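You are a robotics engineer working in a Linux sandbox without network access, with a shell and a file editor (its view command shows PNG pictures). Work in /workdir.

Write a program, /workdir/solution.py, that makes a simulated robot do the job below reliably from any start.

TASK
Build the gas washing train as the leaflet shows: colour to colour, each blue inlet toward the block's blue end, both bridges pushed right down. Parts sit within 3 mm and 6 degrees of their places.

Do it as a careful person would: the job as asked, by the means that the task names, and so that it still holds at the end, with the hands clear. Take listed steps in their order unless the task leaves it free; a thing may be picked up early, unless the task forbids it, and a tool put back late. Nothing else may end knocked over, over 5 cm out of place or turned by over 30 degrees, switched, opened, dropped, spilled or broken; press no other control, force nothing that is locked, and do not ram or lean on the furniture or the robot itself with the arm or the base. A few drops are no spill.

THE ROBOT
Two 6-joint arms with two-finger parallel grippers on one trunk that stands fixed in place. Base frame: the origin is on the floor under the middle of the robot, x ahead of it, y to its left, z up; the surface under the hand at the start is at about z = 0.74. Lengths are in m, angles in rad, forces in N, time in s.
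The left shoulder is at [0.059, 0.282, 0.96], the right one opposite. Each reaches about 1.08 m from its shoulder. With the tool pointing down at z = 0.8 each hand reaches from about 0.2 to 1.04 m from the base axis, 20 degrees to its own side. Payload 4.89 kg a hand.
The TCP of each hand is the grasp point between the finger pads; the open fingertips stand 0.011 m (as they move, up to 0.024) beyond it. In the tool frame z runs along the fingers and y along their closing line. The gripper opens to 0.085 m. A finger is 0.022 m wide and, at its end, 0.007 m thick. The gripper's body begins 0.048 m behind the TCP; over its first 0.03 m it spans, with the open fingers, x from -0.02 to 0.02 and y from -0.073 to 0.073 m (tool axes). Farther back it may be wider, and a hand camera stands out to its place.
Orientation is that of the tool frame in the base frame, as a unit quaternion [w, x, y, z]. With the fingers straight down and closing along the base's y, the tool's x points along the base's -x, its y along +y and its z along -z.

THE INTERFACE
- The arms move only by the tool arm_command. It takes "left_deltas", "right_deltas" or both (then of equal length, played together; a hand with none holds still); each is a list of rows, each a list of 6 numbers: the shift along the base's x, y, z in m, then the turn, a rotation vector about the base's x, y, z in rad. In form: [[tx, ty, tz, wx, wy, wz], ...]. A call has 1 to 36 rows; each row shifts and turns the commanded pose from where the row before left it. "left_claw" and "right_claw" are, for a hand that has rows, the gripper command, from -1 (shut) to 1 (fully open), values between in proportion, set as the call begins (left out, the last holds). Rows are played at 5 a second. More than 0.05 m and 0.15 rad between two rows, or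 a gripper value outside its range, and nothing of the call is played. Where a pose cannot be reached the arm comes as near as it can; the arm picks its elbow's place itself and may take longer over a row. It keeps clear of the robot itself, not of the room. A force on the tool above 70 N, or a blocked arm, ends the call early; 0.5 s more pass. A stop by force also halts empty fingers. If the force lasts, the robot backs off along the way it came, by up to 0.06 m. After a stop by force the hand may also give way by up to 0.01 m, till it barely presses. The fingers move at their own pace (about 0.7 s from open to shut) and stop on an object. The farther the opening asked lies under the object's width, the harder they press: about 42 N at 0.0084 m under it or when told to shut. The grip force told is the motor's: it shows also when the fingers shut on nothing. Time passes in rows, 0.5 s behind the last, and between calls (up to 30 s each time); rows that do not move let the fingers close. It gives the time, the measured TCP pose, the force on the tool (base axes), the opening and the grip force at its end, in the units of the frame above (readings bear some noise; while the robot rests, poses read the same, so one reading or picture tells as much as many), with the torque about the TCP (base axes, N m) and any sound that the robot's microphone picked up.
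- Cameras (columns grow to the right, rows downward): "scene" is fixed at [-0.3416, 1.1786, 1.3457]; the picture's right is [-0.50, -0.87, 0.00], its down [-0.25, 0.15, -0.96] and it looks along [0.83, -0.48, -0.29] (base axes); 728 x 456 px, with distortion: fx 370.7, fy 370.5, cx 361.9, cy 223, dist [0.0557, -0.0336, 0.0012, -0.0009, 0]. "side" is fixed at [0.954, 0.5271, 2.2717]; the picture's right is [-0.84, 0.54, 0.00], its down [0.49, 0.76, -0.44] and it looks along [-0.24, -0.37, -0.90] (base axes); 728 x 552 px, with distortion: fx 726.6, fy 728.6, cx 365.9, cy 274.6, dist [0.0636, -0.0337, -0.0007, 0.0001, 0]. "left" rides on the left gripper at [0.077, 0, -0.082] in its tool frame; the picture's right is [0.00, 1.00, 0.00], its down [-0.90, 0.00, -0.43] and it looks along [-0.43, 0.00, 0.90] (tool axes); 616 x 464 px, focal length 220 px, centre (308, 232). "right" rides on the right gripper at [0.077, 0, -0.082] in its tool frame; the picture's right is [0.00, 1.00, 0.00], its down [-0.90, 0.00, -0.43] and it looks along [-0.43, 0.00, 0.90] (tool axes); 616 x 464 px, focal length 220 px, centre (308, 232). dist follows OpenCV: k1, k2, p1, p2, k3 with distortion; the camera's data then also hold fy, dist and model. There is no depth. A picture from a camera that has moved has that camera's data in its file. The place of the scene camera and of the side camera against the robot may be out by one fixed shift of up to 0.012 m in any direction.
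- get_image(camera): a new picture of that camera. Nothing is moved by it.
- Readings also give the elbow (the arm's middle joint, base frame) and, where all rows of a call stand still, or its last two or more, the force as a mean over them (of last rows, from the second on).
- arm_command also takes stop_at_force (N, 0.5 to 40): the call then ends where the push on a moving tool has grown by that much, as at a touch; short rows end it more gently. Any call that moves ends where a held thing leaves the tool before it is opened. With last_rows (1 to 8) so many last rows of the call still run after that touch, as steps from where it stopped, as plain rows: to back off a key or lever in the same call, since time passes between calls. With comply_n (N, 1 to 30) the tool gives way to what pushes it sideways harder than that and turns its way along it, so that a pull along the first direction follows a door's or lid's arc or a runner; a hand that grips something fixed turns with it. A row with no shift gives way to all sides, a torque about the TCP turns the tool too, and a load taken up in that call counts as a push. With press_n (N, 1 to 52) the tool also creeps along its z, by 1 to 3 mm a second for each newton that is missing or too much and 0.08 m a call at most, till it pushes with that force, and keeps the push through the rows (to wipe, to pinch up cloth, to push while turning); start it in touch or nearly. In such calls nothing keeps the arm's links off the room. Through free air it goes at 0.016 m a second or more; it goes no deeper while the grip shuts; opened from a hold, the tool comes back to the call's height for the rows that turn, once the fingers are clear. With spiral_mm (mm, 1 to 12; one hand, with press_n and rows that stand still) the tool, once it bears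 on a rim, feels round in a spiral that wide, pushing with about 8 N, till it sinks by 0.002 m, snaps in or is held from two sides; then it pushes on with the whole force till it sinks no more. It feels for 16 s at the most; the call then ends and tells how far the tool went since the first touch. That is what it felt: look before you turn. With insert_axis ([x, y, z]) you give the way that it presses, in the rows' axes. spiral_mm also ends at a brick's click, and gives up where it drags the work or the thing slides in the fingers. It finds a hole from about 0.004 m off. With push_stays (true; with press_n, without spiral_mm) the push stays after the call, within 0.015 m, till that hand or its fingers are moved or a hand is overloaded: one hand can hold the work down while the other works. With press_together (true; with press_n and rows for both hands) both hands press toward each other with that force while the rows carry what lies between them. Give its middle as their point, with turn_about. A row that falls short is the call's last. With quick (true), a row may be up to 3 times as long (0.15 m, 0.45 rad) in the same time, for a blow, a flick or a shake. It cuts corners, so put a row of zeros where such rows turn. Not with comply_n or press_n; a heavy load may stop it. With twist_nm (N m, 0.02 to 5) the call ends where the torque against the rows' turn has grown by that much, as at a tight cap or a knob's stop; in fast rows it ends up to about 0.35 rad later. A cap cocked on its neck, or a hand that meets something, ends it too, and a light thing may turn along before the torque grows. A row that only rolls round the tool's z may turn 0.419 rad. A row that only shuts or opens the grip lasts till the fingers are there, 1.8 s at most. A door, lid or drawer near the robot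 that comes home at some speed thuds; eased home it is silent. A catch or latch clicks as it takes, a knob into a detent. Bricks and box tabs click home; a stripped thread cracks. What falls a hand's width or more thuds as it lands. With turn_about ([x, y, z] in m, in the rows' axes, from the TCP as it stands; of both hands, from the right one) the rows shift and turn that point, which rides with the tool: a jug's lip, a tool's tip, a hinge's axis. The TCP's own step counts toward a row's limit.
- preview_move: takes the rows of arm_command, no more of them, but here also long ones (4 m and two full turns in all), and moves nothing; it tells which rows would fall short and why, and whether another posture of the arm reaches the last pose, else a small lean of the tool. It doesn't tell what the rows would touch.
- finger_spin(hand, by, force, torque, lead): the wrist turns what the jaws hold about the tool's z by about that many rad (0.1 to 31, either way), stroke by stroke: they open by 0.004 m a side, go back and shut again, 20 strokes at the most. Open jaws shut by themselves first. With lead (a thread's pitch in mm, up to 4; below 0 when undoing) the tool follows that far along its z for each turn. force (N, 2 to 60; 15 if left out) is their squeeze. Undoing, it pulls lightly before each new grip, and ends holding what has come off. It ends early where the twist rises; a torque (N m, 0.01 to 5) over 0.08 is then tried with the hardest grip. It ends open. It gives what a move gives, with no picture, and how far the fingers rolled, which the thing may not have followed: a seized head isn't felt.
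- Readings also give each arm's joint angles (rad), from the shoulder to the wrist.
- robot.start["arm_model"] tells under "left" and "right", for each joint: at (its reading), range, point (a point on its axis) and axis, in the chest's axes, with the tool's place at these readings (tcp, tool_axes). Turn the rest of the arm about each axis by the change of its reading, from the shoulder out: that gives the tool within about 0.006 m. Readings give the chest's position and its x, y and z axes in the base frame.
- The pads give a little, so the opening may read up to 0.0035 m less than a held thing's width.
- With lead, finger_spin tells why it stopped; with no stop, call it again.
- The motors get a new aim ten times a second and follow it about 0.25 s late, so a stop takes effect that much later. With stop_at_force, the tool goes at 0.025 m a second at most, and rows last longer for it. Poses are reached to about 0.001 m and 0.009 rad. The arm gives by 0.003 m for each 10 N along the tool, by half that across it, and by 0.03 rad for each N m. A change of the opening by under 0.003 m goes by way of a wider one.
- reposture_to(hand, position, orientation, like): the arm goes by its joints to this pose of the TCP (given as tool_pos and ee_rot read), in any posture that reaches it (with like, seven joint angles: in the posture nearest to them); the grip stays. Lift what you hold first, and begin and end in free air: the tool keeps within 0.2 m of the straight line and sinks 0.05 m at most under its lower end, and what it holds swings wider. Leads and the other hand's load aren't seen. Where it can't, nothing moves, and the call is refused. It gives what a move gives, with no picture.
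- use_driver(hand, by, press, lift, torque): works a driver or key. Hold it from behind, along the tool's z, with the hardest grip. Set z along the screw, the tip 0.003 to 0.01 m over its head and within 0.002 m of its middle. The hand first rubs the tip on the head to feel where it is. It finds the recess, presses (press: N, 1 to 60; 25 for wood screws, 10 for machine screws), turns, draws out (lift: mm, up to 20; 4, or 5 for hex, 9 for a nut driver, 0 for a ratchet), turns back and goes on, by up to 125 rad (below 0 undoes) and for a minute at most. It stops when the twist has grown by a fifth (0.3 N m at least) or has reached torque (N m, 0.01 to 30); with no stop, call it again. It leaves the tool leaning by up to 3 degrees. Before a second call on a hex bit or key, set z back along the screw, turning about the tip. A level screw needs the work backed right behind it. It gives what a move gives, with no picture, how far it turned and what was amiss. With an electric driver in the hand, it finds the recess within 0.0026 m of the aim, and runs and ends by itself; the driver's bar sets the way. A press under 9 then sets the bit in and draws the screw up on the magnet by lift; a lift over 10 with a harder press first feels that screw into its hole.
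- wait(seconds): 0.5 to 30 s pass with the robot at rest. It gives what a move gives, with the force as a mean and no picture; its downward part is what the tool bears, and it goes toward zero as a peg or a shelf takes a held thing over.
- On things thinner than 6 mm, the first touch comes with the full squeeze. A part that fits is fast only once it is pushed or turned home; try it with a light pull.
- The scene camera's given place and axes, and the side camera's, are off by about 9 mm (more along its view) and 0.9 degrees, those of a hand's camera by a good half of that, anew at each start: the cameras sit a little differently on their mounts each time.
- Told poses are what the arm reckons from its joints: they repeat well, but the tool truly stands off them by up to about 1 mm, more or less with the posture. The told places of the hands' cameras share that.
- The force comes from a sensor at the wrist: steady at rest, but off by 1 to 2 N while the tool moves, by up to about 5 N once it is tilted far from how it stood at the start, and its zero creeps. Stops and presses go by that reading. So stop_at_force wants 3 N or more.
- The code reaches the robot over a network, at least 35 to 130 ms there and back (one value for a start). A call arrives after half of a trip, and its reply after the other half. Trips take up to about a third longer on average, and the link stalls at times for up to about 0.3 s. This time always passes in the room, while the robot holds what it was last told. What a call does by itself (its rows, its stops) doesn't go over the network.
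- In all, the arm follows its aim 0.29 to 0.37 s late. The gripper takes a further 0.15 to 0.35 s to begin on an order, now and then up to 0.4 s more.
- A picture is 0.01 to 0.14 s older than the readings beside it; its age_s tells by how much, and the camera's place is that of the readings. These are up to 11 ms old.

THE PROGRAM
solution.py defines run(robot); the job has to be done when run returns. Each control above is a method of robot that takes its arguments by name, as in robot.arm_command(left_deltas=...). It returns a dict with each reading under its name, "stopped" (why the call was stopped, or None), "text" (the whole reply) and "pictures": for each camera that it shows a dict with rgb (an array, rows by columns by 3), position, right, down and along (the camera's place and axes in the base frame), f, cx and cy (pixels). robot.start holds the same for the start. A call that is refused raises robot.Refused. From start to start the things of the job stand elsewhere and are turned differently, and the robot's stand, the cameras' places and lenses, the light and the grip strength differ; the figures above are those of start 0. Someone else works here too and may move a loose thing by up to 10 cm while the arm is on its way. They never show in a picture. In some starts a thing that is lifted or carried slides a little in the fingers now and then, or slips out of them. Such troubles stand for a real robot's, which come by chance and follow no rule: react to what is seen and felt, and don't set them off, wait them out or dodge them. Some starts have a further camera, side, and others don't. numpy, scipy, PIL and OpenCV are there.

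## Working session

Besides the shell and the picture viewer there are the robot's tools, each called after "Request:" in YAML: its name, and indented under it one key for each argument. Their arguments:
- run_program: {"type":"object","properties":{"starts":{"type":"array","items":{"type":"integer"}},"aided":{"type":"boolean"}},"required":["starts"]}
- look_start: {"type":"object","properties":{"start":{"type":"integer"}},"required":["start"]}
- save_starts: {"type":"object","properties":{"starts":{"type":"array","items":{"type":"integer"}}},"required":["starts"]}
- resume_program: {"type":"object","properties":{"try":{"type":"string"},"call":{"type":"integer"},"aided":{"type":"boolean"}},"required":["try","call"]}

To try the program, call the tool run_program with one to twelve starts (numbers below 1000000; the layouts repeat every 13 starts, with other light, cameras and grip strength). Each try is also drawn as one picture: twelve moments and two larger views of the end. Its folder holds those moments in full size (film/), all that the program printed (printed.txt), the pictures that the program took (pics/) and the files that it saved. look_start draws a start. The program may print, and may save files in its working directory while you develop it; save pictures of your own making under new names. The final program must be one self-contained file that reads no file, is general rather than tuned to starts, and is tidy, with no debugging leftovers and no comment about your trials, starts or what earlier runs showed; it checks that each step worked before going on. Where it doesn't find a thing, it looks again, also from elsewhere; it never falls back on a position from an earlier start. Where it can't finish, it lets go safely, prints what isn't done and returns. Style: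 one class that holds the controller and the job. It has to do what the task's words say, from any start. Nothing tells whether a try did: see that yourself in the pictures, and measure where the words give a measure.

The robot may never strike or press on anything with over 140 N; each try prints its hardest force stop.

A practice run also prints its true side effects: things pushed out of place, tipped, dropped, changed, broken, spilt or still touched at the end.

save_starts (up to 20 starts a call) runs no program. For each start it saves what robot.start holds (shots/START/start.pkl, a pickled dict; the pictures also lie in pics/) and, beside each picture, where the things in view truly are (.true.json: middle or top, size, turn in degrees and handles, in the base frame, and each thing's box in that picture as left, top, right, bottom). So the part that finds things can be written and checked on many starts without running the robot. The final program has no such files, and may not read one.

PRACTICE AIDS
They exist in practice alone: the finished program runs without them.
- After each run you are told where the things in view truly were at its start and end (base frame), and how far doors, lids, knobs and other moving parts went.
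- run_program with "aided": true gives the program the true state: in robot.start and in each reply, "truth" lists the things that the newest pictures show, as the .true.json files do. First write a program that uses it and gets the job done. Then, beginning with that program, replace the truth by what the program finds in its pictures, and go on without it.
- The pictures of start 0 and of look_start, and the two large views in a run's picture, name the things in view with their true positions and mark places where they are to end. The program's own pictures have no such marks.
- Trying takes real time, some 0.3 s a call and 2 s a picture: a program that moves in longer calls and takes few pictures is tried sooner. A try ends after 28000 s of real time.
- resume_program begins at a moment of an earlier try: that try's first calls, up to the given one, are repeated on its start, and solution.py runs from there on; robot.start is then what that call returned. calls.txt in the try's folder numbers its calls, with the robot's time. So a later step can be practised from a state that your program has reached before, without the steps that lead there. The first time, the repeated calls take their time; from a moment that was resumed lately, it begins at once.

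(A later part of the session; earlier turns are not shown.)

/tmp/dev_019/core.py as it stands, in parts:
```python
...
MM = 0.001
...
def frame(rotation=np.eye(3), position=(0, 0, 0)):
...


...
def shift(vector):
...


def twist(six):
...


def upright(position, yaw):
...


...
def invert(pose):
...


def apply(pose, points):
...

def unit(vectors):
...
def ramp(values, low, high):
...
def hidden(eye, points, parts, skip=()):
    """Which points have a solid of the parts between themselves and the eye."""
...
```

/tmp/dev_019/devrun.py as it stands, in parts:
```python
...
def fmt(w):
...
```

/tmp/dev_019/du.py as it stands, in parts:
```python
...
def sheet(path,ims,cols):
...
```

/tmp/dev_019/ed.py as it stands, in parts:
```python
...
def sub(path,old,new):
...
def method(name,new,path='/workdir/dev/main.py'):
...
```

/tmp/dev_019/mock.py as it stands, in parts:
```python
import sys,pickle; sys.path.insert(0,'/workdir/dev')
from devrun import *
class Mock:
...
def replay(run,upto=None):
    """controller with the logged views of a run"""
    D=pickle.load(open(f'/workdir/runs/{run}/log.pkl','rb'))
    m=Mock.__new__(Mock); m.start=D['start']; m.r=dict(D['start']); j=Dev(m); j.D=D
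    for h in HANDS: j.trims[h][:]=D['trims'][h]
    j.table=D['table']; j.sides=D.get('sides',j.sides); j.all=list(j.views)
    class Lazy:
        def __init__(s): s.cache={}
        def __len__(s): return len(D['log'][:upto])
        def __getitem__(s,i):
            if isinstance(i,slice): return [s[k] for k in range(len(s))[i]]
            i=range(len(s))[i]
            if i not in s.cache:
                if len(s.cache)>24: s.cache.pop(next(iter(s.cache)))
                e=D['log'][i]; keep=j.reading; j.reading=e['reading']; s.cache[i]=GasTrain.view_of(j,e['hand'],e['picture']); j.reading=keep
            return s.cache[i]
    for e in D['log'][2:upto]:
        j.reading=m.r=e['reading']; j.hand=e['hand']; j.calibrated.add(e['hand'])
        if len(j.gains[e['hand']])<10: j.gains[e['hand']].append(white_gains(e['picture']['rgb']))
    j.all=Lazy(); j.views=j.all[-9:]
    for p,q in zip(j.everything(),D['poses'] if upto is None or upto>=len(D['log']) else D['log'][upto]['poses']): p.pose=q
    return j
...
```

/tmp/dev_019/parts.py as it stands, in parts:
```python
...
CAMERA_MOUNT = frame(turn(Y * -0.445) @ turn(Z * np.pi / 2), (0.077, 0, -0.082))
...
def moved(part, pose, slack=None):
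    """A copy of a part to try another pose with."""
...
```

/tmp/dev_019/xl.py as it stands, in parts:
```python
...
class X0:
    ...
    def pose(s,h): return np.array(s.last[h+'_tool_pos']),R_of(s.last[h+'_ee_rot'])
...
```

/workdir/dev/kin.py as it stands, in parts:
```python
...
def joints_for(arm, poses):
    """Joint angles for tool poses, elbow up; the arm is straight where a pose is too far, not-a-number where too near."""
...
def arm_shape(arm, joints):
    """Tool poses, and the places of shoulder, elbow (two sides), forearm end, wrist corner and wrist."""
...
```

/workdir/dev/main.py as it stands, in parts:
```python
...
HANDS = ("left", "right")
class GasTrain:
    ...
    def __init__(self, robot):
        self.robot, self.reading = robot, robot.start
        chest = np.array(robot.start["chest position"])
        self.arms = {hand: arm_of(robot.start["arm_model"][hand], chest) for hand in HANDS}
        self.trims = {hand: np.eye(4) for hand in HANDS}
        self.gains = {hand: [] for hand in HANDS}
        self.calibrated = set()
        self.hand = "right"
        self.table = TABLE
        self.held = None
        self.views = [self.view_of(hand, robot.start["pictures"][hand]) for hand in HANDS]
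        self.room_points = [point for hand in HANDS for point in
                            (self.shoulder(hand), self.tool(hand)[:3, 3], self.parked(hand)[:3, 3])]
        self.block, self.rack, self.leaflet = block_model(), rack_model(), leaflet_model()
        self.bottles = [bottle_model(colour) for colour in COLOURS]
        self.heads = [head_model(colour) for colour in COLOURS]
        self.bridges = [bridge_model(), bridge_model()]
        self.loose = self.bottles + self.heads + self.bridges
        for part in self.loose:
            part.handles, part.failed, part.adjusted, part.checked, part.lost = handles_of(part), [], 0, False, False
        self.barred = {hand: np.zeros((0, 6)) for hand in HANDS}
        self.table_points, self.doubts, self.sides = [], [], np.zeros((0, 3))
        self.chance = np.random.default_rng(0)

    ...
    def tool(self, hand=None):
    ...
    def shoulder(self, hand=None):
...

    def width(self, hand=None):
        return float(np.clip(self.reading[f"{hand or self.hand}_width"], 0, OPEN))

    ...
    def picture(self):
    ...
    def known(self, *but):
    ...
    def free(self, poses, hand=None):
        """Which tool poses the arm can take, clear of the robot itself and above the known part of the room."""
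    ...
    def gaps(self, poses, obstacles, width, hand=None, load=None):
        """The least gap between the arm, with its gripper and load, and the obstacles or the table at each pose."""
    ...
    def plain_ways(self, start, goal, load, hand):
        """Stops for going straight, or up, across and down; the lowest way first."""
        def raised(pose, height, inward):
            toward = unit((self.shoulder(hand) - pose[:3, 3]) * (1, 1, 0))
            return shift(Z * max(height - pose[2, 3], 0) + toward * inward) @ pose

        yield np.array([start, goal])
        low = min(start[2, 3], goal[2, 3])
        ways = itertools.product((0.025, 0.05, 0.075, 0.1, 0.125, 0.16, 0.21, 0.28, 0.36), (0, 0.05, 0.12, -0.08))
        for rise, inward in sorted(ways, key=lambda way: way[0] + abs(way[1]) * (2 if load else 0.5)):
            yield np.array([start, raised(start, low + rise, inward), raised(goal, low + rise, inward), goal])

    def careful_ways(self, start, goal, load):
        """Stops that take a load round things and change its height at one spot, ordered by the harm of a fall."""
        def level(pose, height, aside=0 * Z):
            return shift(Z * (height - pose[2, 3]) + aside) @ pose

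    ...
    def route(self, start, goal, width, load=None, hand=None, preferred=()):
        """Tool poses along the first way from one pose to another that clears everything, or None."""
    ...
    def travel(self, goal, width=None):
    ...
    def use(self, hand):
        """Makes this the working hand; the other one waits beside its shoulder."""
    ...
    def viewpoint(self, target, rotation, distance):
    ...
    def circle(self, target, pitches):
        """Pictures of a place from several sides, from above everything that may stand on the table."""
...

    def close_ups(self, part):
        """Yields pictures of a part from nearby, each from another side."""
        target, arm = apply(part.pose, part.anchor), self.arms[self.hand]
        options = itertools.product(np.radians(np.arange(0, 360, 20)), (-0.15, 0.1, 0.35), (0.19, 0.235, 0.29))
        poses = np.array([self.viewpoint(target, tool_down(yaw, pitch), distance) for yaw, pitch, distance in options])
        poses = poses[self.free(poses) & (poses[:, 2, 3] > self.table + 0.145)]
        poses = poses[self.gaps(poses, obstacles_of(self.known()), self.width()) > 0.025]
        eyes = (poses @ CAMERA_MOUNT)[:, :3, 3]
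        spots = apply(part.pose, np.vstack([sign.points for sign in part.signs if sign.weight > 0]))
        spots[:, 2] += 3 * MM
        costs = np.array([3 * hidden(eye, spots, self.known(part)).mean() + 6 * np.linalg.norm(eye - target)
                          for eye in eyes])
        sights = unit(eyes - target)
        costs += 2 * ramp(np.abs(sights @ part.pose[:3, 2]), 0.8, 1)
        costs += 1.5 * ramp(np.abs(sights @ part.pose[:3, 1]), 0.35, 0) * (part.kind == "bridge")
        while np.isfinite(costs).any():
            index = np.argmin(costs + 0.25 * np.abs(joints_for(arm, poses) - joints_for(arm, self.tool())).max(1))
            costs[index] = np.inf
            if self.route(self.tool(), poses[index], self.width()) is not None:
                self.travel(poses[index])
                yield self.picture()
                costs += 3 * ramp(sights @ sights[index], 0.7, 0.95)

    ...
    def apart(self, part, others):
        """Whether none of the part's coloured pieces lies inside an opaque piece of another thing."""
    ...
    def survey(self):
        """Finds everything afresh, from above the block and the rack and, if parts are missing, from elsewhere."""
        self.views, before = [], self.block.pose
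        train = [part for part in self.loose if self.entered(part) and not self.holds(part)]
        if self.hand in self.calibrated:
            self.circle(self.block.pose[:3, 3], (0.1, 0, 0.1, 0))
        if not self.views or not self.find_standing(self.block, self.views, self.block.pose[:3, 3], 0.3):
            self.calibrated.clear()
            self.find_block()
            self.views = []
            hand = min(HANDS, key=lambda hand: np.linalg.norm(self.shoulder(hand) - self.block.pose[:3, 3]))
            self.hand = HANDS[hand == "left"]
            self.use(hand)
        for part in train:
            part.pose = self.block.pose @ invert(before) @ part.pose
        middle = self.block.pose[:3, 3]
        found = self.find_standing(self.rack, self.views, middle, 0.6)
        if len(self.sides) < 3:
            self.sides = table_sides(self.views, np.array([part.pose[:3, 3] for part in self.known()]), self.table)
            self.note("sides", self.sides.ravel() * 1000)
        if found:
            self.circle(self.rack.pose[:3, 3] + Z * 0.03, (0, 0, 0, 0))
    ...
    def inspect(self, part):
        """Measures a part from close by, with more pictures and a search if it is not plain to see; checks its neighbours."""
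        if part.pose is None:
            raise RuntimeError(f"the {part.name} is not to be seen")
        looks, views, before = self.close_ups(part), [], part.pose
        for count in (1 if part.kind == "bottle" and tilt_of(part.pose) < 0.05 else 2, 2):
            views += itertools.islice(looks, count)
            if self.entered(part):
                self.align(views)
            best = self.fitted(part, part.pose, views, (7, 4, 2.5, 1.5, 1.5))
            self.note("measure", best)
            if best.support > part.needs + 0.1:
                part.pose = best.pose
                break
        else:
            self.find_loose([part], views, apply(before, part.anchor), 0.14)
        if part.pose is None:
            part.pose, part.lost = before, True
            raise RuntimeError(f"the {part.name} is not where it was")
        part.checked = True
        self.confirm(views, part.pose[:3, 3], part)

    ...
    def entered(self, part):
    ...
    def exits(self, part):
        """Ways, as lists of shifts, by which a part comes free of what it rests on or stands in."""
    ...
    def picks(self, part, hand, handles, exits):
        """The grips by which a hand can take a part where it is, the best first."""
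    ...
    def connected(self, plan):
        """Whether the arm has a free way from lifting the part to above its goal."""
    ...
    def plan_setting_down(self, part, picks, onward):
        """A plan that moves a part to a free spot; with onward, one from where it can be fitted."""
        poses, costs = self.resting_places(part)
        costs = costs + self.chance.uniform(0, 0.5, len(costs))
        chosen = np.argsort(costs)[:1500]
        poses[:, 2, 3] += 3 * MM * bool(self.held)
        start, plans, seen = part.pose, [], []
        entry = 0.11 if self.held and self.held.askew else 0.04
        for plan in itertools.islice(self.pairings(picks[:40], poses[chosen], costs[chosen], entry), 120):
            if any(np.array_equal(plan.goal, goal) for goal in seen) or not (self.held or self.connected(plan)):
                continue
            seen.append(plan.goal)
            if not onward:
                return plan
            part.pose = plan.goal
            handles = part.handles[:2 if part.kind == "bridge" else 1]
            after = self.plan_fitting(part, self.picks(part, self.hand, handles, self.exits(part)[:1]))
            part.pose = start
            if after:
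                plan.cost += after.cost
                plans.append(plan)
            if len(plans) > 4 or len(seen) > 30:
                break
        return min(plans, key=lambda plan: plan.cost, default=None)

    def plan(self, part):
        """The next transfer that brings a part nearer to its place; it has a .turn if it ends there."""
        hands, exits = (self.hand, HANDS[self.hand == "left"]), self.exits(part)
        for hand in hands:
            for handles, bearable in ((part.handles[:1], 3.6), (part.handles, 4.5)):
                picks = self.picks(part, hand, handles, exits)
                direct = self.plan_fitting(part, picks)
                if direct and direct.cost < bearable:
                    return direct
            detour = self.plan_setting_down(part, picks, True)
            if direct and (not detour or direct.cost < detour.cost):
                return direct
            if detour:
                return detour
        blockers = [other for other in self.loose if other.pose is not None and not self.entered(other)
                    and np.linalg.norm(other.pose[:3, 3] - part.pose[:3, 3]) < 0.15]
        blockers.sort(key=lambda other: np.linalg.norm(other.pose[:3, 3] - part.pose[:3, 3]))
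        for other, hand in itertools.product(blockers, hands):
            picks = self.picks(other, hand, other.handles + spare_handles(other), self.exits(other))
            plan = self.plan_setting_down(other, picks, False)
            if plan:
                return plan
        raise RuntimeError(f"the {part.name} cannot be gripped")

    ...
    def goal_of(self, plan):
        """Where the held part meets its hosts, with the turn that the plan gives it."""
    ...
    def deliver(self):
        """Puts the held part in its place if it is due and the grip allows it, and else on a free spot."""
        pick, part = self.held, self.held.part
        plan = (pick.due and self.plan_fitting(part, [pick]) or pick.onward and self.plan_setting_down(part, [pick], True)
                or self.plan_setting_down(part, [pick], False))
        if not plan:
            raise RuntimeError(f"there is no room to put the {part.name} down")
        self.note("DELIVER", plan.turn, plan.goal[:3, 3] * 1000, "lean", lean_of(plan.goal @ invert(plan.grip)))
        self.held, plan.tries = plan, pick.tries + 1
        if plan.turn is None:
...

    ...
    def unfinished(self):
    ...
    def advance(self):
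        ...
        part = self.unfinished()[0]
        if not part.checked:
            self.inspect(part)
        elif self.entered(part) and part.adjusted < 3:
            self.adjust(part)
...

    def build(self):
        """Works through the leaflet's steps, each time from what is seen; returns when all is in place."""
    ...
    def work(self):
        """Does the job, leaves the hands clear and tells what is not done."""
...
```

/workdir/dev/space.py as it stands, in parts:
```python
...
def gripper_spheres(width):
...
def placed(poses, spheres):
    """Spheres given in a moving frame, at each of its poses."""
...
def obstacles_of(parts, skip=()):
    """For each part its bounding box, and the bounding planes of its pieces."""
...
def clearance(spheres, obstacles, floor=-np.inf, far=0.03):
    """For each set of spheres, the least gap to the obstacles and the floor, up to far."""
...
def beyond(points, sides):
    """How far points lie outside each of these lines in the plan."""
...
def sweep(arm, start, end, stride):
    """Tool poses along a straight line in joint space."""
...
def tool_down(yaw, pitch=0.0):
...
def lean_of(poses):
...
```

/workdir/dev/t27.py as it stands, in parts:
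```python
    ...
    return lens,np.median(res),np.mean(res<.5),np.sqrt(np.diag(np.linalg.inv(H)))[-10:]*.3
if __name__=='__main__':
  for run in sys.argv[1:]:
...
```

```bash
cd /workdir; cat > dev/dry.py <<'E'
"""geometry-only rehearsal of the job on recombined layouts"""
import sys,os,glob,re; sys.path.insert(0,'/workdir/dev')
os.environ['OMP_NUM_THREADS']=os.environ['OPENBLAS_NUM_THREADS']='1'
from mock import *
import main,space
def layouts():
    f='/workdir/v/layouts.pkl'
    if not os.path.exists(f):
        L={}
        for d in sorted(glob.glob('/workdir/runs/01[89]_*')+glob.glob('/workdir/runs/02[12]_*'))[::-1]:
            l=int(d.split('start')[1])%13
            if l in L or not os.path.exists(d+'/log.pkl'): continue
            D=pickle.load(open(d+'/log.pkl','rb'))
            P=next((e['poses'] for e in D['log'] if e['poses'] and all(p is not None for p in e['poses'])),None)
            if P is None or len(D['sides'])!=3: continue
            st={k:v for k,v in D['start'].items() if k!='pictures'}; st['pictures']={h:None for h in HANDS}
            L[l]=dict(poses=P,sides=D['sides'],start=st)
        pickle.dump(L,open(f,'wb'))
    return pickle.load(open(f,'rb'))
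L=layouts()
def table_frame(l):
    s=L[l]['sides']; yaw=np.round(np.arctan2(-s[1,1],-s[1,0])/(np.pi/4))*np.pi/4
    c=np.linalg.solve(s[:2,:2],-s[:2,2]); return upright((*c,0),yaw)
def stub(parts,*a,**k):
    for p in parts: p.support,p.samples=.9,200
main.refine=stub; main.mask_out=lambda *a:None
_h={}
def cached(f):
    def g(part):
        k=(f.__name__,part.name)
        if k not in _h: _h[k]=f(part)
        return _h[k]
    return g
main.handles_of=cached(space.handles_of); main.spare_handles=cached(space.spare_handles)
class Dry(GasTrain):
    def __init__(s,l,poses,seed=0,verbose=False):
        m=Mock.__new__(Mock); m.start=L[l]['start']; m.r=dict(m.start); m.Refused=KeyError; m.get_image=lambda camera:{'pictures':{camera:None}}
        s.verbose=verbose; s.events=[]; s.setbacks=[]; s.risk=0
        super().__init__(m); s.chance=np.random.default_rng(seed); s.sides=L[l]['sides']
        for p,q in zip(s.everything(),poses): p.pose=q.copy()
    def everything(s): return [s.block,s.rack,s.leaflet]+s.loose
    def note(s,*w):
        if w[0]=='SETBACK': s.setbacks.append(str(w[1]) if isinstance(w[1],RuntimeError) else traceback.format_exc())
        if w[0]=='PLAN': s.events.append('%s%s%s%.1f'%(w[1].name[0]+w[1].kind[:2],'~' if w[3] is None else ':',w[2][0],w[4]))
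        if s.verbose and w[0] in('PLAN','DELIVER','SETBACK','ADJUST'): print(*map(fmt,w),flush=True)
    def view_of(s,hand,picture): return Record(told=s.tool(hand)@CAMERA_MOUNT,trim=np.eye(4))
    def width(s,hand=None):
        w=super().width(hand); return max(w,s.held.width) if s.held and hand in(None,s.hand) else w
    def fitted(s,part,guess,views,reaches=None):
        t=moved(part,guess); t.support,t.samples=.9*bool(views),200; return t
    def find_loose(s,parts,*a):
        for p in parts: p.pose=None
    def calibrate(s):
        mid=s.block.pose[:3,3]+Z*.034
        n=len(s.circle(mid,(0.2,-0.15,0.2,-0.15,0.2))+s.circle(mid+unit((s.shoulder()-mid)*(1,1,0))*.18,(0,.1,0)))
        if n<3: raise RuntimeError('few views')
        s.calibrated.add(s.hand)
    def survey(s):
        if not s.calibrated:
            hand=min(HANDS,key=lambda h:np.linalg.norm(s.shoulder(h)-s.block.pose[:3,3])); s.hand=HANDS[hand=='left']; s.use(hand)
        elif not s.circle(s.block.pose[:3,3],(.1,0,.1,0)): raise RuntimeError('no survey views')
        s.circle(s.rack.pose[:3,3]+Z*.03,(0,0,0,0))
        for p in s.loose:
            p.lost=False
            if not s.entered(p): p.checked=False
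        s.table_points+=[p.pose[:3,3] for p in s.known()]
    def slide(s,step,stride,force):
        p=s.held
        if p and step[2]<0 and p.lifted|(p.turn is not None):
            low=(s.tool()@p.grip)[2,3]-(p.goal if p.turn is None else s.goal_of(p))[2,3]
            if -step[2]>low: super().slide(-Z*max(low,1e-5),stride,force); return False
        return super().slide(step,stride,force)
    def set_down(s,plan):
        super().set_down(plan)
        g=plan.goal=plan.goal.copy(); p=plan.part
        if p.kind=='head': g[:]=g@upright((0,0,0),s.chance.normal(0,.15))
        g[2,3]+=s.table-placed(g[None],p.skin)[0,:,2].min()
models=Dry(0,L[0]['poses']).everything()
def clash(part,pose,others,margin):
    return clearance(placed(pose[None],part.skin),obstacles_of(others))[0]<margin
def recombine(seed):
    r=np.random.default_rng(seed); keys=sorted(L); l=r.choice(keys); T=table_frame(l)
    def borrowed(i,k): return T@invert(table_frame(k))@L[k]['poses'][i]
    done=[]
    def put(i,make,margin):
        for _ in range(3000):
            q=make()
            if q is None: continue
            sk=placed(q[None],models[i].skin)[0]
            if beyond(sk,L[l]['sides']).max()>-.003 and i!=2: continue
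            if done and clash(models[i],q,done,margin): continue
            m=moved(models[i],q)
            if any(clash(o,o.pose,[m],margin) for o in done[3:]): continue
            done.append(m); return
        raise OverflowError
    put(0,lambda:shift(np.r_[r.normal(0,.012,2),0])@borrowed(0,r.choice(keys))@upright((0,0,0),r.normal(0,.08)+np.pi*(r.random()<.2)),.005)
    put(1,lambda:shift(np.r_[r.normal(0,.003,2),0])@borrowed(1,r.choice(keys)),.005)
    put(2,lambda:borrowed(2,r.choice(keys)),.005)
    for i in range(3,11):
        same=[n for n in range(3,11) if models[n].kind==models[i].kind and (models[i].kind!='head' or (n==6)==(i==6))]
        def make():
            k,n=r.choice(keys),r.choice(same); P=L[k]['poses']; sk=placed(P[n][None],models[n].skin)[0]
            rack=moved(models[1],P[1]); block=moved(models[0],P[0])
            if models[n].kind!='bottle' and clash(models[n],P[n],[rack],.003): return done[1].pose@invert(P[1])@P[n]
            if sk[:,2].min()>.745 or models[n].kind!='bottle' and clash(models[n],P[n],[moved(m,q) for m,q in zip(models,P) if m is not models[n]],.002): return None
            q=borrowed(r.choice(same if r.random()<.5 else range(3,11)),r.choice(keys))
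            out=upright(np.r_[q[:2,3]+r.normal(0,.03,2),P[n][2,3]],r.uniform(0,7))@frame(P[n][:3,:3])
            return None if clash(models[i],out,done[:2],.003) else out
        def checked():
            q=make()
            if q is None or len(done)>3 and clash(models[i],q,done[3:],.002) or clash(models[i],q,[done[0],done[2]],.002): return None
            return q
        put(i,checked,-1)
    return l,[m.pose for m in done]
def rehearse(name,seed=0,verbose=False):
    if name[0]=='L':
        l=int(name[1:]); r=np.random.default_rng(seed)
        poses=[q if i<3 else q@twist(r.normal(0,1,6)*(.0004,.0004,.0004,.01*(i>5),.01*(i>5),.01)) for i,q in enumerate(L[l]['poses'])]
    else: l,poses=recombine(int(name))
    j=Dry(l,poses,seed,verbose); t=time.time()
    import io,contextlib
    with contextlib.redirect_stdout(sys.stdout if verbose else io.StringIO()): j.work()
    bad=[p.name for p in j.unfinished()]
    print(name,'s%d'%seed,'stand',l,'FAIL '+bad[0] if bad else 'ok','%.0fs'%(time.time()-t),' '.join(j.events),j.setbacks or '',flush=True)
    return j
if __name__=='__main__':
    for a in sys.argv[1:]:
        if a=='-v': continue
        name,_,seed=a.partition(':'); rehearse(name,int(seed or 0),'-v' in sys.argv)
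E
timeout 550 python3 dev/dry.py L9 L9:1 L0 1 2 3 2>&1 | cut -c1-400
```

```text
L9 s0 stand 9 ok 19s rbo:r0.6 ybo:r0.5 gbo:r0.5 rhe~l6.6 rhe:l4.0 yhe:l1.4 ghe:l1.2 bbr:l0.5 bbr:l3.6 
L9 s1 stand 9 ok 16s rbo:r0.6 ybo:r0.5 gbo:r0.5 rhe~l6.5 rhe:l2.6 yhe:l1.4 ghe:l1.3 bbr:l0.5 bbr:l3.6 
L0 s0 stand 0 ok 23s rbo:r0.5 ybo:r0.5 gbo:r0.5 rhe~r6.1 rhe:r3.6 yhe:r2.7 ghe~r5.0 ghe:r2.1 bbr:r2.8 bbr:r5.6 
1 s0 stand 6 ok 9s rbo:r0.5 ybo:r0.6 gbo:r0.6 rhe:r1.2 yhe:r1.4 ghe:r1.1 bbr:r1.1 bbr:r1.9 
2 s0 stand 10 ok 12s rbo:r0.6 ybo:r0.5 gbo:r0.6 rhe:r5.1 yhe:r1.4 ghe:r1.3 bbr:r2.0 bbr:r1.3 
3 s0 stand 10 ok 10s rbo:r0.6 ybo:r0.6 gbo:r0.5 rhe:r3.5 yhe:r1.4 ghe:r1.2 bbr:r1.3 bbr:r2.0 
```

```bash
cd /workdir; mkdir -p dry; (timeout 560 python3 dev/dry.py $(seq 4 2 200) > dry/a.txt 2>&1 &  timeout 560 python3 dev/dry.py $(seq 5 2 200) > dry/b.txt 2>&1; wait); cat dry/a.txt dry/b.txt | wc -l; cat dry/a.txt dry/b.txt | grep -E "FAIL|\[|Error" | cut -c1-330
```

```text
75
8 s0 stand 9 FAIL bridge 20s rbo:r0.5 ybo:r0.5 gbo:r0.5 rhe~r5.3 rhe:r3.5 yhe~r5.9 yhe:r2.6 ghe:r1.2 bbr:r1.9 ['the bridge is not where it was', 'the bridge is not where it was', 'the bridge is not where it was', 'the bridge is not where it was', 'the bridge is not where it was']
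24 s0 stand 4 ok 52s rbo:r0.5 ybo:r0.6 gbo:r0.5 rhe~l5.9 rhe:l2.7 yhe:l1.2 ghe~l6.1 ghe:l2.4 ghe:l4.3 bbr:l2.0 bbr:l0.4 ['the green head cannot be set right', 'the green head cannot be set right', 'the green head cannot be set right']
62 s0 stand 5 FAIL red head 41s rbo:r0.6 ybo:r0.5 gbo:r0.6 rhe:l7.3 ['the red head is not where it was', 'the red head is not where it was', 'the red head is not where it was', 'the red head is not where it was', 'the red head is not where it was']
78 s0 stand 9 FAIL red bottle 1s  ['the red bottle is not where it was', 'the red bottle is not where it was', 'the red bottle is not where it was', 'the red bottle is not where it was', 'the red bottle is not where it was']
80 s0 stand 11 FAIL red head 43s rbo:r0.6 ybo:r0.5 gbo:r0.5 rhe:l7.0 ['the red head is not where it was', 'the red head is not where it was', 'the red head is not where it was', 'the red head is not where it was', 'the red head is not where it was']
13 s0 stand 11 FAIL red head 47s rbo:r0.6 ybo:r0.5 gbo:r0.5 rhe~l9.5 ['no free way for the arm', 'there is no room to put the red head down', 'there is no room to put the red head down', 'there is no room to put the red head down', 'there is no room to put the red head down']
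17 s0 stand 9 FAIL red head 3s rbo:r0.6 ybo:r0.5 gbo:r0.5 ['the red head is not where it was', 'the red head is not where it was', 'the red head is not where it was', 'the red head is not where it was', 'the red head is not where it was']
35 s0 stand 1 ok 8s rbo:r0.5 ybo:r0.5 gbo:r0.9 rhe:r1.9 yhe:r1.5 ghe:r1.2 bbr:r1.9 bbr:r2.7 ['the green bottle is not where it was']
41 s0 stand 8 FAIL yellow head 110s rbo:r0.6 ybo:r0.7 gbo:r0.5 rhe~l7.3 rhe:l2.6 ['no free way for the arm', 'the yellow head is not where it was', 'the yellow head is not where it was', 'the yellow head is not where it was', 'the yellow head is not where it was']
    put(1,lambda:shift(np.r_[r.normal(0,.003,2),0])@borrowed(1,r.choice(keys)),.005)
    raise OverflowError
OverflowError
```

```bash
cd /workdir; python3 - <<'E'
import re
t=open('dev/dry.py').read()
t=t.replace("    else: l,poses=recombine(int(name))\n","""    else:
        for k in range(20):
            try: l,poses=recombine(int(name)+100000*k); break
            except OverflowError: pass
""")
t=t.replace("for _ in range(3000)","for _ in range(600)")
open('dev/dry.py','w').write(t)
E
cat > dev/t45.py <<'E'
import sys; sys.path.insert(0,'dev')
from dry import *
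main.PATIENCE=0
for n in sys.argv[1:]:
    j=rehearse(n); p=j.unfinished()[0]; print('  ',fmt(p),j.hand,'tool',j.tool()[:3,3]*1000,np.round(joints_for(j.arms[j.hand],j.tool()),2).tolist(),'block',j.block.pose[:3,3]*1000)
    target=apply(p.pose,p.anchor)
    for h in HANDS:
        options = itertools.product(np.radians(np.arange(0, 360, 20)), (-0.15, 0.1, 0.35), (0.19, 0.235, 0.29))
        poses = np.array([j.viewpoint(target, tool_down(yaw, pitch), distance) for yaw, pitch, distance in options])
        f=j.free(poses,h); g=f&(poses[:,2,3]>j.table+.145); k=g&(j.gaps(poses,obstacles_of(j.known()),j.width(),h)>.025)
        print('  ',h,f.sum(),g.sum(),k.sum(), 'routes',sum(j.route(j.tool(h),q,j.width(),hand=h) is not None for q in poses[k][::5]))
E
python3 dev/t45.py 8 78 17 62 80 35 2>&1 | cut -c1-250
```

```text
8 s0 stand 9 FAIL bridge 21s rbo:r0.5 ybo:r0.5 gbo:r0.5 rhe~r5.3 rhe:r3.5 yhe~r5.9 yhe:r2.6 ghe:r1.2 bbr:r1.9 ['the bridge is not where it was']
   <bridge [995.2  39.3 739.7] yaw 15.5 tilt 1.6 sup 0.00/0> right tool [ 359.9 -420.1 1160. ] [-0.46, -0.53, 1.91, 1.38, 1.57, -0.46] block [ 635.6 -175.5  740. ]
   left 0 0 0 routes 0
   right 0 0 0 routes 0
78 s0 stand 9 FAIL red bottle 0s  ['the red bottle is not where it was']
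   <red bottle [1020.    76.4  739.9] yaw -75.2 tilt 0.0 sup 0.00/0> right tool [ 359.9 -420.1 1160. ] [-0.46, -0.53, 1.91, 1.38, 1.57, -0.46] block [ 595.9 -132.5  740. ]
   left 0 0 0 routes 0
   right 0 0 0 routes 0
17 s0 stand 9 FAIL red head 4s rbo:r0.6 ybo:r0.5 gbo:r0.5 ['the red head is not where it was']
   <red head [1029.8  -16.8  756.2] yaw 119.9 tilt 78.4 sup 0.00/0> right tool [ 359.9 -420.1 1160. ] [-0.46, -0.53, 1.91, 1.38, 1.57, -0.46] block [ 660.6 -187.3  740. ]
   left 0 0 0 routes 0
   right 0 0 0 routes 0
62 s0 stand 5 FAIL red head 49s rbo:r0.6 ybo:r0.5 gbo:r0.6 rhe:l7.3 ['the red head is not where it was']
   <red head [ 335.5 -600.9  854.7] yaw -172.3 tilt 0.0 sup 0.00/0> left tool [ 359.8  420.1 1160. ] [-0.46, -0.53, 1.91, 1.38, 1.57, -0.46] block [ 345.2 -525.5  740. ]
   left 0 0 0 routes 0
   right 153 153 102 routes 21
80 s0 stand 11 FAIL red head 50s rbo:r0.6 ybo:r0.5 gbo:r0.5 rhe:l7.0 ['the red head is not where it was']
   <red head [ 405.1 -452.7  854.7] yaw -170.8 tilt 0.0 sup 0.00/0> left tool [ 359.9  420.2 1159.9] [-0.46, -0.53, 1.91, 1.38, 1.57, -0.46] block [ 397.4 -528.3  740. ]
   left 0 0 0 routes 0
   right 159 159 106 routes 22
35 s0 stand 1 FAIL green bottle 2s rbo:r0.5 ybo:r0.5 ['the green bottle is not where it was']
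   <green bottle [835.9 226.4 739.7] yaw 111.1 tilt 0.0 sup 0.00/0> right tool [ 359.9 -420.  1160.1] [-0.46, -0.53, 1.91, 1.38, 1.57, -0.46] block [ 650.6 -130.1  740. ]
   left 49 49 31 routes 7
   right 1 1 0 routes 0
```

```bash
cd /workdir; cat > dev/t46.py <<'E'
import sys; sys.path.insert(0,'dev')
from dry import *
def plot(j,name,tools=()):
    im=np.full((700,700,3),255,'u1'); c=j.block.pose[:2,3]*.5+j.rack.pose[:2,3]*.5
    px=lambda p:np.round(350+(np.atleast_2d(p)[:,:2]-c)[:,::-1]*-800).astype('i4')
    for s in j.sides:
        a=-s[:2]*s[2]; d=np.array([-s[1],s[0]]); cv2.line(im,tuple(px(a-2*d)[0].tolist()),tuple(px(a+2*d)[0].tolist()),(200,100,0),1)
    col={'red':(0,0,255),'yellow':(0,190,220),'green':(0,160,0),'blue':(255,0,0)}
    for p in j.known():
        for b in p.solids: cv2.polylines(im,[cv2.convexHull(px(apply(p.pose,b.points)))],True,col.get(b.tone,col.get(p.colour,(90,90,90))) ,2 if b.tone in col else 1)
    for h in HANDS: cv2.circle(im,tuple(px(j.shoulder(h))[0].tolist()),40,(0,0,0),1)
    for T,h in tools:
        sk=arm_shape(j.arms[h],joints_for(j.arms[h],T))[1]; cv2.polylines(im,[px(np.vstack([sk,T[:3,3]]))],False,(255,0,255),2)
        for q in px(placed(T[None],gripper_spheres(.03))[0]): cv2.circle(im,tuple(q.tolist()),1,(255,0,255),-1)
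    cv2.putText(im,name,(5,20),0,.7,(0,0,0),2); return im
if __name__=='__main__':
    from du import sheet
    ims=[]; main.PATIENCE=0
    Dry.let_go=Dry.park0=lambda s:None
    Dry.work=lambda s:s.build()
    for n in [a for a in sys.argv[1:] if a!='-v']:
        name,_,seed=n.partition(':'); j=rehearse(name,int(seed or 0),'-v' in sys.argv); ims.append(plot(j,n,[(j.tool(),j.hand)]))
        print('  tool',j.tool()[:3,3]*1000,'lean %.2f'%lean_of(j.tool()),np.round(joints_for(j.arms[j.hand],j.tool()),2).tolist(),'free',j.free(j.tool()[None]))
    sheet('v/a.png',ims,2)
E
python3 dev/t46.py 13 41 62 80 -v 2>&1 | grep -v bottle | cut -c1-250
```

```text
DELIVER 2.094 [ 346.5369 -621.3914  749.    ] lean 0.2094
DELIVER -1.309 [ 340.3746 -545.6416  749.    ] lean 2.107e-08
DELIVER 0.7854 [ 334.2124 -469.8918  749.    ] lean 2.98e-08
PLAN <red head [ 635.8 -317.2  756.5] yaw 87.0 tilt 90.7 sup 0.00/0> left None 9.549 lean 0.8177 0.8176
DELIVER None [ 505.4987 -534.5319  759.7913] lean 0.8176
Looking again: no free way for the arm.
SETBACK no free way for the arm
13 s0 stand 11 FAIL red head 43s rbo:r0.6 ybo:r0.5 gbo:r0.5 rhe~l9.5 ['no free way for the arm']
  tool [ 551.9985 -314.4754  812.6732] lean 0.82 [0.66, 1.01, 1.29, 2.86, 0.94, -2.34] free [ True]
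DELIVER 2.618 [ 650.0296 -166.5505  749.    ] lean 0.2094
DELIVER 1.833 [ 709.8243 -213.4611  749.    ] lean 0.2094
DELIVER -3.492e-17 [ 769.6189 -260.3716  749.    ] lean 0
PLAN <red head [776.9  35.8 769. ] yaw 57.7 tilt 90.2 sup 0.00/0> left None 7.316 lean 0.3893 0.3935
DELIVER None [ 810.5838 -117.8443  759.6932] lean 0.3935
Looking again: no free way for the arm.
SETBACK no free way for the arm
41 s0 stand 8 FAIL red head 111s rbo:r0.6 ybo:r0.7 gbo:r0.5 rhe~l7.3 ['no free way for the arm']
  tool [807.7569 -24.1235 837.9238] lean 0.39 [0.37, 0.91, 1.19, 2.48, 1.52, 2.95] free [ True]
DELIVER 2.618 [ 335.5373 -600.8517  749.    ] lean 0.2094
DELIVER 2.88 [ 345.2073 -525.4694  749.    ] lean 3.65e-08
DELIVER -1.833 [ 354.8773 -450.0871  749.    ] lean 0.2094
PLAN <red head [ 626.  -326.2  756.8] yaw 87.0 tilt 90.7 sup 0.00/0> left 1.833 7.331 lean 0.8177 1.571
DELIVER 1.833 [ 335.5373 -600.8517  854.7   ] lean 1.571
Looking again: the red head is not where it was.
SETBACK the red head is not where it was
62 s0 stand 5 FAIL red head 38s rbo:r0.6 ybo:r0.5 gbo:r0.6 rhe:l7.3 ['the red head is not where it was']
  tool [ 316.3287 -512.3407  902.7   ] lean 1.57 [1.16, 1.35, 0.92, 3.84, 1.56, -0.0] free [ True]
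DELIVER -2.88 [ 405.092  -452.6891  749.    ] lean 0.2094
DELIVER 0.7854 [ 397.373  -528.2961  749.    ] lean 3.332e-08
DELIVER -1.309 [ 389.654  -603.9031  749.    ] lean 0
PLAN <red head [ 642.3 -322.3  756.5] yaw 87.0 tilt 90.7 sup 0.00/0> left -1.309 7.038 lean 0.8177 1.571
DELIVER -1.309 [ 405.092  -452.6891  854.7   ] lean 1.571
Looking again: the red head is not where it was.
SETBACK the red head is not where it was
80 s0 stand 11 FAIL red head 44s rbo:r0.6 ybo:r0.5 gbo:r0.5 rhe:l7.0 ['the red head is not where it was']
  tool [ 383.6028 -364.704   902.7   ] lean 1.57 [0.97, 1.14, 1.45, 4.16, 1.39, -0.0] free [ True]
```

View /workdir/v/a.png

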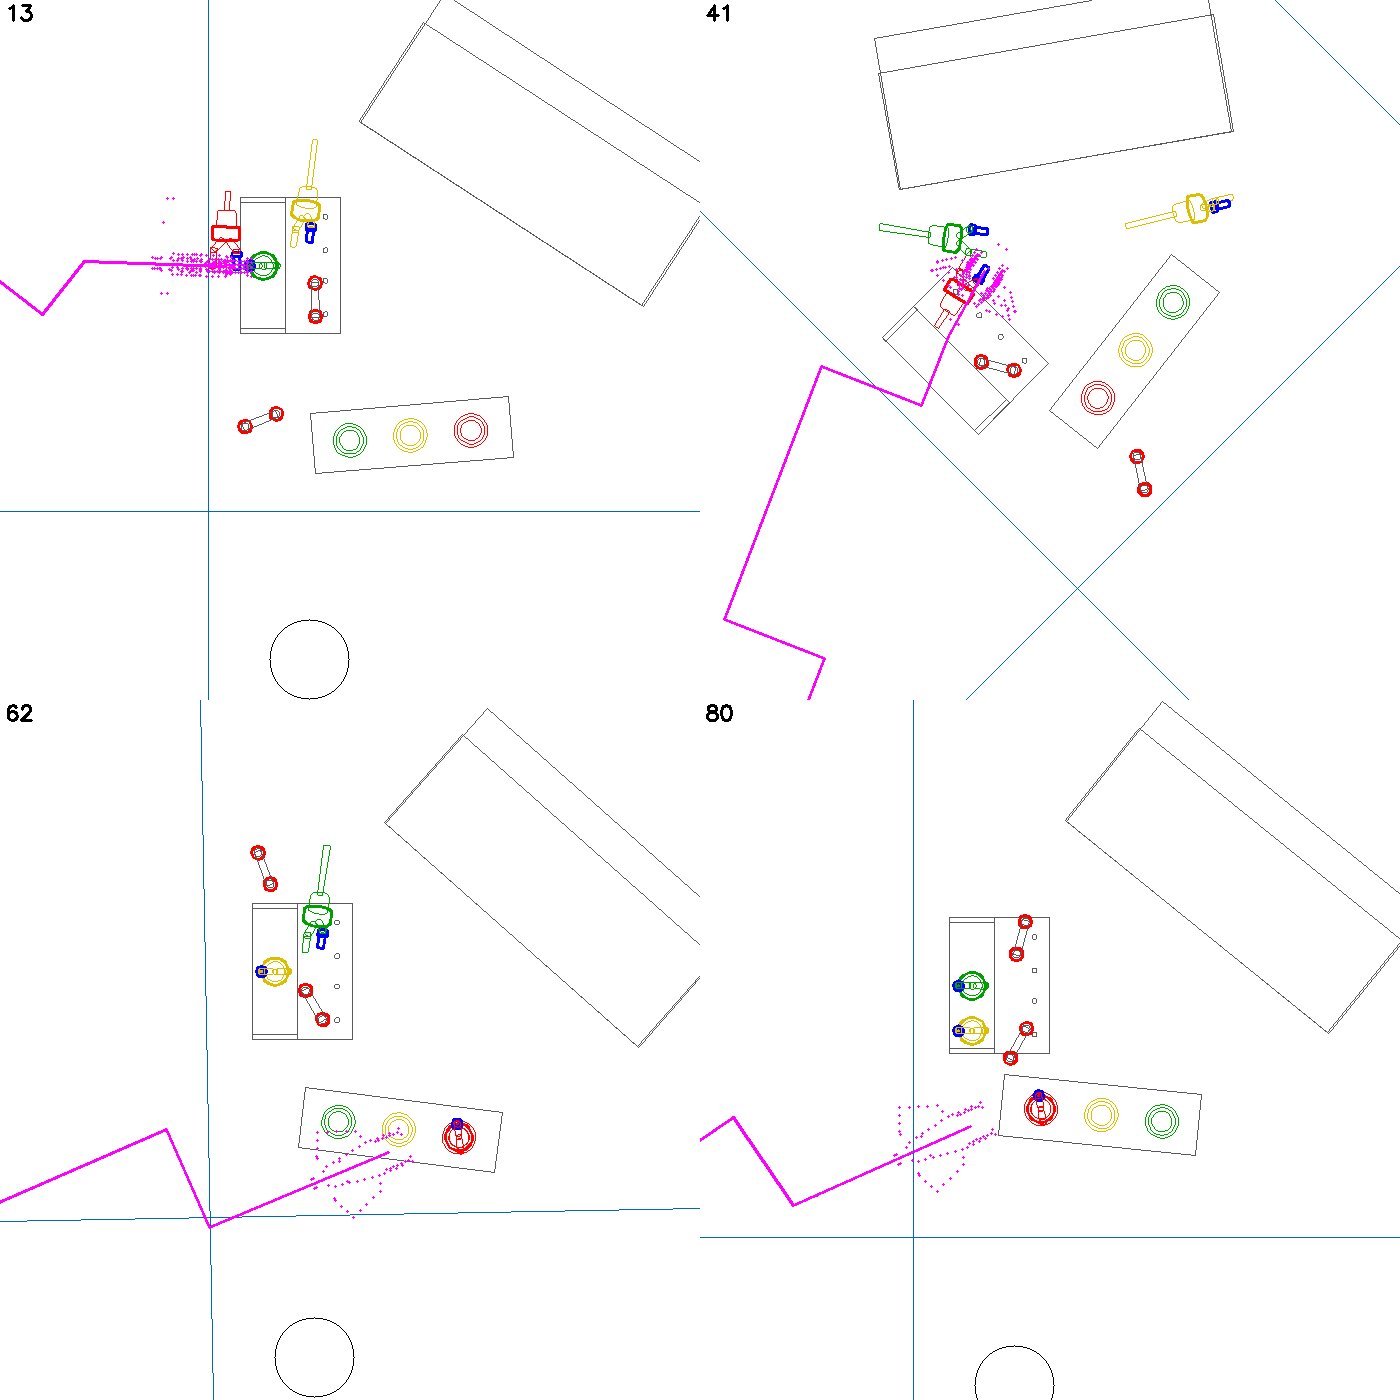

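```bash
cd /workdir; cat dev/ed.py; python3 - <<'E'
import sys
sys.path.insert(0,'/workdir/dev'); from ed import *
method('close_ups','''    def lookouts(self, part, hand):
        """Free tool poses from which a hand sees a part from nearby or, failing that, at a slant from farther off."""
        target = apply(part.pose, part.anchor)
        for pitches, distances in (((-0.15, 0.1, 0.35), (0.19, 0.235, 0.29)), ((-0.55, -0.35, -0.15), (0.235, 0.29, 0.35))):
            options = itertools.product(np.radians(np.arange(0, 360, 20)), pitches, distances)
            poses = np.array([self.viewpoint(target, tool_down(yaw, pitch), distance) for yaw, pitch, distance in options])
            poses = poses[self.free(poses, hand) & (poses[:, 2, 3] > self.table + 0.145)]
            poses = poses[self.gaps(poses, obstacles_of(self.known()), self.width(hand), hand) > 0.025]
            if len(poses) > 5:
                break
        return poses

    def close_ups(self, part):
        """Yields pictures of a part from nearby, each from another side."""
        target, arm, poses = apply(part.pose, part.anchor), self.arms[self.hand], self.lookouts(part, self.hand)
        eyes = (poses @ CAMERA_MOUNT)[:, :3, 3]
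        spots = apply(part.pose, np.vstack([sign.points for sign in part.signs if sign.weight > 0]))
        spots[:, 2] += 3 * MM
        costs = np.array([3 * hidden(eye, spots, self.known(part)).mean() + 6 * np.linalg.norm(eye - target)
                          for eye in eyes])
        sights = unit(eyes - target)
        costs += 2 * ramp(np.abs(sights @ part.pose[:3, 2]), 0.8, 1)
        costs += 1.5 * ramp(np.abs(sights @ part.pose[:3, 1]), 0.35, 0) * (part.kind == "bridge")
        while np.isfinite(costs).any():
            index = np.argmin(costs + 0.25 * np.abs(joints_for(arm, poses) - joints_for(arm, self.tool())).max(1))
            costs[index] = np.inf
            if self.route(self.tool(), poses[index], self.width()) is not None:
                self.travel(poses[index])
                yield self.picture()
                costs += 3 * ramp(sights @ sights[index], 0.7, 0.95)
''')
sub('main','''    def width(self, hand=None):''','''    def hands(self):
        """Both hands, first the one nearer to the block."""
        return sorted(HANDS, key=lambda hand: np.linalg.norm(self.shoulder(hand) - self.block.pose[:3, 3]))

    def width(self, hand=None):''')
sub('main','''            self.views = []
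            hand = min(HANDS, key=lambda hand: np.linalg.norm(self.shoulder(hand) - self.block.pose[:3, 3]))
            self.hand = HANDS[hand == "left"]
            self.use(hand)
''','''            self.views, (near, self.hand) = [], self.hands()
            self.use(near)
''')
sub('main','''        if part.pose is None:
            raise RuntimeError(f"the {part.name} is not to be seen")
        looks, views''','''        looks, views''')
sub('main','''        if not part.checked:
            self.inspect(part)
''','''        if part.pose is None:
            raise RuntimeError(f"the {part.name} is not to be seen")
        if not part.checked:
            self.use(max(self.hands(), key=lambda hand: min(len(self.lookouts(part, hand)), 6)))
            self.inspect(part)
''')
sub('main','''or not (self.held or self.connected(plan)):''','''or not self.connected(plan):''')
sub('main','''self.picks(part, self.hand, handles, self.exits(part)[:1])''','''self.picks(part, self.hands()[0], handles, self.exits(part)[:1])''')
sub('main','''        hands, exits = (self.hand, HANDS[self.hand == "left"]), self.exits(part)''','''        hands, exits = self.hands(), self.exits(part)''')
sub('main','''        pick, part = self.held, self.held.part
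''','''        pick, part = self.held, self.held.part
        part.pose = self.tool() @ pick.grip
''')
E
timeout 570 python3 dev/dry.py 8 78 17 62 80 35 13 24 L9 2>&1 | cut -c1-300 & timeout 570 python3 dev/dry.py 41 L9:1 L9:2 L9:3 L9:4 2>&1 | cut -c1-300; wait
```

```text
import re
def sub(path,old,new):
    path='/workdir/dev/'+path+'.py'; s=open(path).read(); assert s.count(old)==1,(old,s.count(old)); open(path,'w').write(s.replace(old,new))
def method(name,new,path='/workdir/dev/main.py'):
    s=open(path).read(); m=re.search(r'^    def %s\(.*?(?=^    def |^    # |^\n\ndef )'%name,s,flags=re.M|re.S); assert m,name
    open(path,'w').write(s[:m.start()]+(new.strip('\n')+'\n\n' if new else '')+s[m.end():])
41 s0 stand 8 ok 134s rbo:r0.6 ybo:r0.7 gbo:r0.5 rhe~l7.3 rhe:r2.9 yhe:r2.4 ghe:r3.3 bbr:r1.9 bbr:r0.3 
L9 s1 stand 9 ok 18s rbo:r0.6 ybo:r0.5 gbo:r0.5 rhe~l6.5 rhe:r3.3 yhe:r1.4 ghe:r1.4 bbr:r0.5 bbr:r2.9 
L9 s2 stand 9 ok 18s rbo:r0.6 ybo:r0.5 gbo:r0.5 rhe~l6.8 rhe:r3.4 yhe:r1.1 ghe:r1.1 bbr:r0.5 bbr:r2.8 
L9 s3 stand 9 ok 17s rbo:r0.6 ybo:r0.5 gbo:r0.5 rhe~l6.7 rhe:r3.2 yhe:r1.1 ghe:r1.1 bbr:r0.5 bbr:r2.9 
L9 s4 stand 9 ok 16s rbo:r0.6 ybo:r0.5 gbo:r0.5 rhe~l6.6 rhe:r2.8 yhe:r1.4 ghe:r1.4 bbr:r0.5 bbr:r2.9 
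8 s0 stand 9 ok 21s rbo:r0.5 ybo:r0.5 gbo:r0.5 rhe~r5.3 rhe:r3.5 yhe~r5.9 yhe:r2.6 ghe:r1.2 bbr:r1.9 bbr:r3.9 
78 s0 stand 9 ok 8s rbo:l1.1 ybo:r0.5 gbo:r0.5 rhe:r1.8 yhe:r1.5 ghe:r1.3 bbr:r0.4 bbr:r1.1 
17 s0 stand 9 ok 10s rbo:r0.6 ybo:r0.5 gbo:r0.5 rhe:r2.7 yhe:r1.3 ghe:r2.7 bbr:r1.6 bbr:r1.1 
62 s0 stand 5 ok 53s rbo:r0.6 ybo:r0.5 gbo:r0.6 rhe:l7.3 yhe:r1.2 ghe~r5.5 ghe:r3.0 bbr:r1.9 bbr:r0.4 ['no free way for the arm']
80 s0 stand 11 ok 51s rbo:r0.6 ybo:r0.5 gbo:r0.5 rhe:l7.0 yhe:r1.4 ghe:r1.1 bbr:r1.1 bbr:r1.7 
35 s0 stand 1 ok 9s rbo:r0.5 ybo:r0.5 gbo:r0.9 rhe:r1.9 yhe:r1.5 ghe:r1.2 bbr:r1.9 bbr:r2.7 
13 s0 stand 11 ok 64s rbo:r0.6 ybo:r0.5 gbo:r0.5 rhe~l9.5 rhe:r3.4 yhe~r5.4 yhe:r2.2 ghe:r1.2 bbr:r0.8 bbr:r0.3 
24 s0 stand 4 ok 60s rbo:r0.5 ybo:r0.6 gbo:r0.5 rhe~l5.9 rhe:r2.6 yhe:r1.1 ghe:r5.7 bbr:r1.9 bbr:r0.4 ['no free way for the arm']
L9 s0 stand 9 ok 16s rbo:r0.6 ybo:r0.5 gbo:r0.5 rhe~l6.6 rhe:r3.5 yhe:r1.4 ghe:r1.2 bbr:r0.5 bbr:r2.9 
```

```bash
cd /workdir; cat > dev/t47.py <<'E'
import sys; sys.path.insert(0,'dev')
from t46 import *
from du import sheet
main.PATIENCE=0; Dry.work=lambda s:s.build(); ims=[]
old=Dry.travel
def travel(s,goal,width=None):
    s.last=(goal,width); return old(s,goal,width)
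Dry.travel=travel
for n in sys.argv[1:]:
    name,_,seed=n.partition(':'); j=rehearse(name,int(seed or 0)); goal,width=j.last; start=j.tool(); arm=j.arms[j.hand]; load=j.held
    print(j.hand,'held',bool(load),'start',start[:3,3]*1000,np.round(joints_for(arm,start),2).tolist(),'lean %.2f'%lean_of(start),'goal',goal[:3,3]*1000,np.round(joints_for(arm,goal),2).tolist(),'lean %.2f'%lean_of(goal),j.free(np.array([start,goal])))
    obst=obstacles_of(j.known(load.part if load else None)); out=[]
    for stops in j.plain_ways(start,goal,load,j.hand):
        J=joints_for(arm,stops)
        if not np.isfinite(J).all(): out.append('nan'); continue
        poses=np.vstack([sweep(arm,a,b,.012) for a,b in zip(J,J[1:])]); f=j.free(poses); g=j.gaps(poses,obst,max(j.width(),width or 0),load=load)
        out.append('%s g%.0f/%.0f@%d'%('F' if f.all() else 'x%d-%d'%(np.flatnonzero(~f)[0],np.flatnonzero(~f)[-1]),g[0]*1000,g.min()*1000,g.argmin())+'/%d'%len(poses))
    print(' | '.join(out[::3])); ims.append(plot(j,n,[(start,j.hand),(goal,j.hand)]))
sheet('v/a.png',ims,2)
E
python3 dev/t47.py 62 24 2>&1 | cut -c1-600
```

```text
62 s0 stand 5 FAIL red head 45s rbo:r0.6 ybo:r0.5 gbo:r0.6 rhe:l7.3 ['no free way for the arm']
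left held False start [ 316.3287 -512.3407  902.7   ] [1.16, 1.35, 0.92, 3.84, 1.56, -0.0] lean 1.57 goal [ 359.8  420.1 1160. ] [-0.46, -0.53, 1.91, 1.38, 1.57, -0.46] lean 0.00 [ True  True]
x42-113 g11/8@7/144 | x50-113 g11/11@0/149 | x56-88 g11/11@0/156 | x58-85 g11/11@0/155 | x26-145 g11/11@0/162 | x71-167 g11/11@0/178 | x160-166 g11/11@0/177 | x159-165 g11/11@0/176 | x16-92 g11/11@0/154 | x18-147 g11/11@0/165 | x16-46 g11/11@0/164 | x16-98 g11/11@0/173 | x16-175 g11/11@0/189
24 s0 stand 4 FAIL red head 46s rbo:r0.5 ybo:r0.6 gbo:r0.5 rhe~l5.9 ['no free way for the arm']
left held False start [ 772.9168 -112.9873  852.1891] [0.48, 1.17, 0.48, 1.63, 1.54, -0.44] lean 0.03 goal [ 359.9  420.  1159.9] [-0.46, -0.53, 1.91, 1.38, 1.57, -0.46] lean 0.00 [ True  True]
x22-68 g30/30@0/95 | x27-71 g30/30@0/100 | x33-62 g30/30@0/109 | x35-61 g30/30@0/109 | x3-78 g30/30@0/98 | x112-119 g30/30@0/130 | x112-119 g30/30@0/130 | x111-119 g30/30@0/130 | x9-74 g30/30@0/103 | x8-77 g30/30@0/98 | x12-69 g30/30@0/116 | x13-38 g30/30@0/108 | x16-130 g30/30@0/142
```

```bash
cd /workdir; python3 - <<'E'
import sys
sys.path.insert(0,'/workdir/dev'); from ed import *
sub('main','''        """Stops for going straight, or up, across and down; the lowest way first."""''','''        """Stops for going straight; or up, across and down, the lowest way first; or with the shoulder turning apart."""''')
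sub('main','''raised(goal, low + rise, inward), goal])
''','''raised(goal, low + rise, inward), goal])
        for rise, order in itertools.product((0.1, 0.2), (1, -1)):
            first, last = raised(start, low + rise, 0), raised(goal, low + rise, 0)
            turning, rest = joints_for(self.arms[hand], np.array([first, last]))[::order]
            yield np.array([start, first, arm_shape(self.arms[hand], np.r_[turning[0], rest[1:]])[0], last, goal])
''')
E
timeout 300 python3 dev/dry.py 62 | cut -c1-300 & timeout 300 python3 dev/dry.py 24 | cut -c1-300; wait
(python3 dev/dry.py $(seq 100 2 400) > dry/a.txt 2>&1 &  python3 dev/dry.py $(seq 101 2 400) > dry/b.txt 2>&1; wait) > /dev/null 2>&1 &
sleep 420
```

```text
62 s0 stand 5 ok 59s rbo:r0.6 ybo:r0.5 gbo:r0.6 rhe:l7.3 yhe:r1.2 ghe~r5.5 ghe:r3.0 bbr:r1.9 bbr:r0.4 ['no free way for the arm']
24 s0 stand 4 ok 61s rbo:r0.5 ybo:r0.6 gbo:r0.5 rhe~l5.9 rhe:r2.6 yhe:r1.1 ghe:r5.7 bbr:r1.9 bbr:r0.4 ['no free way for the arm']
```

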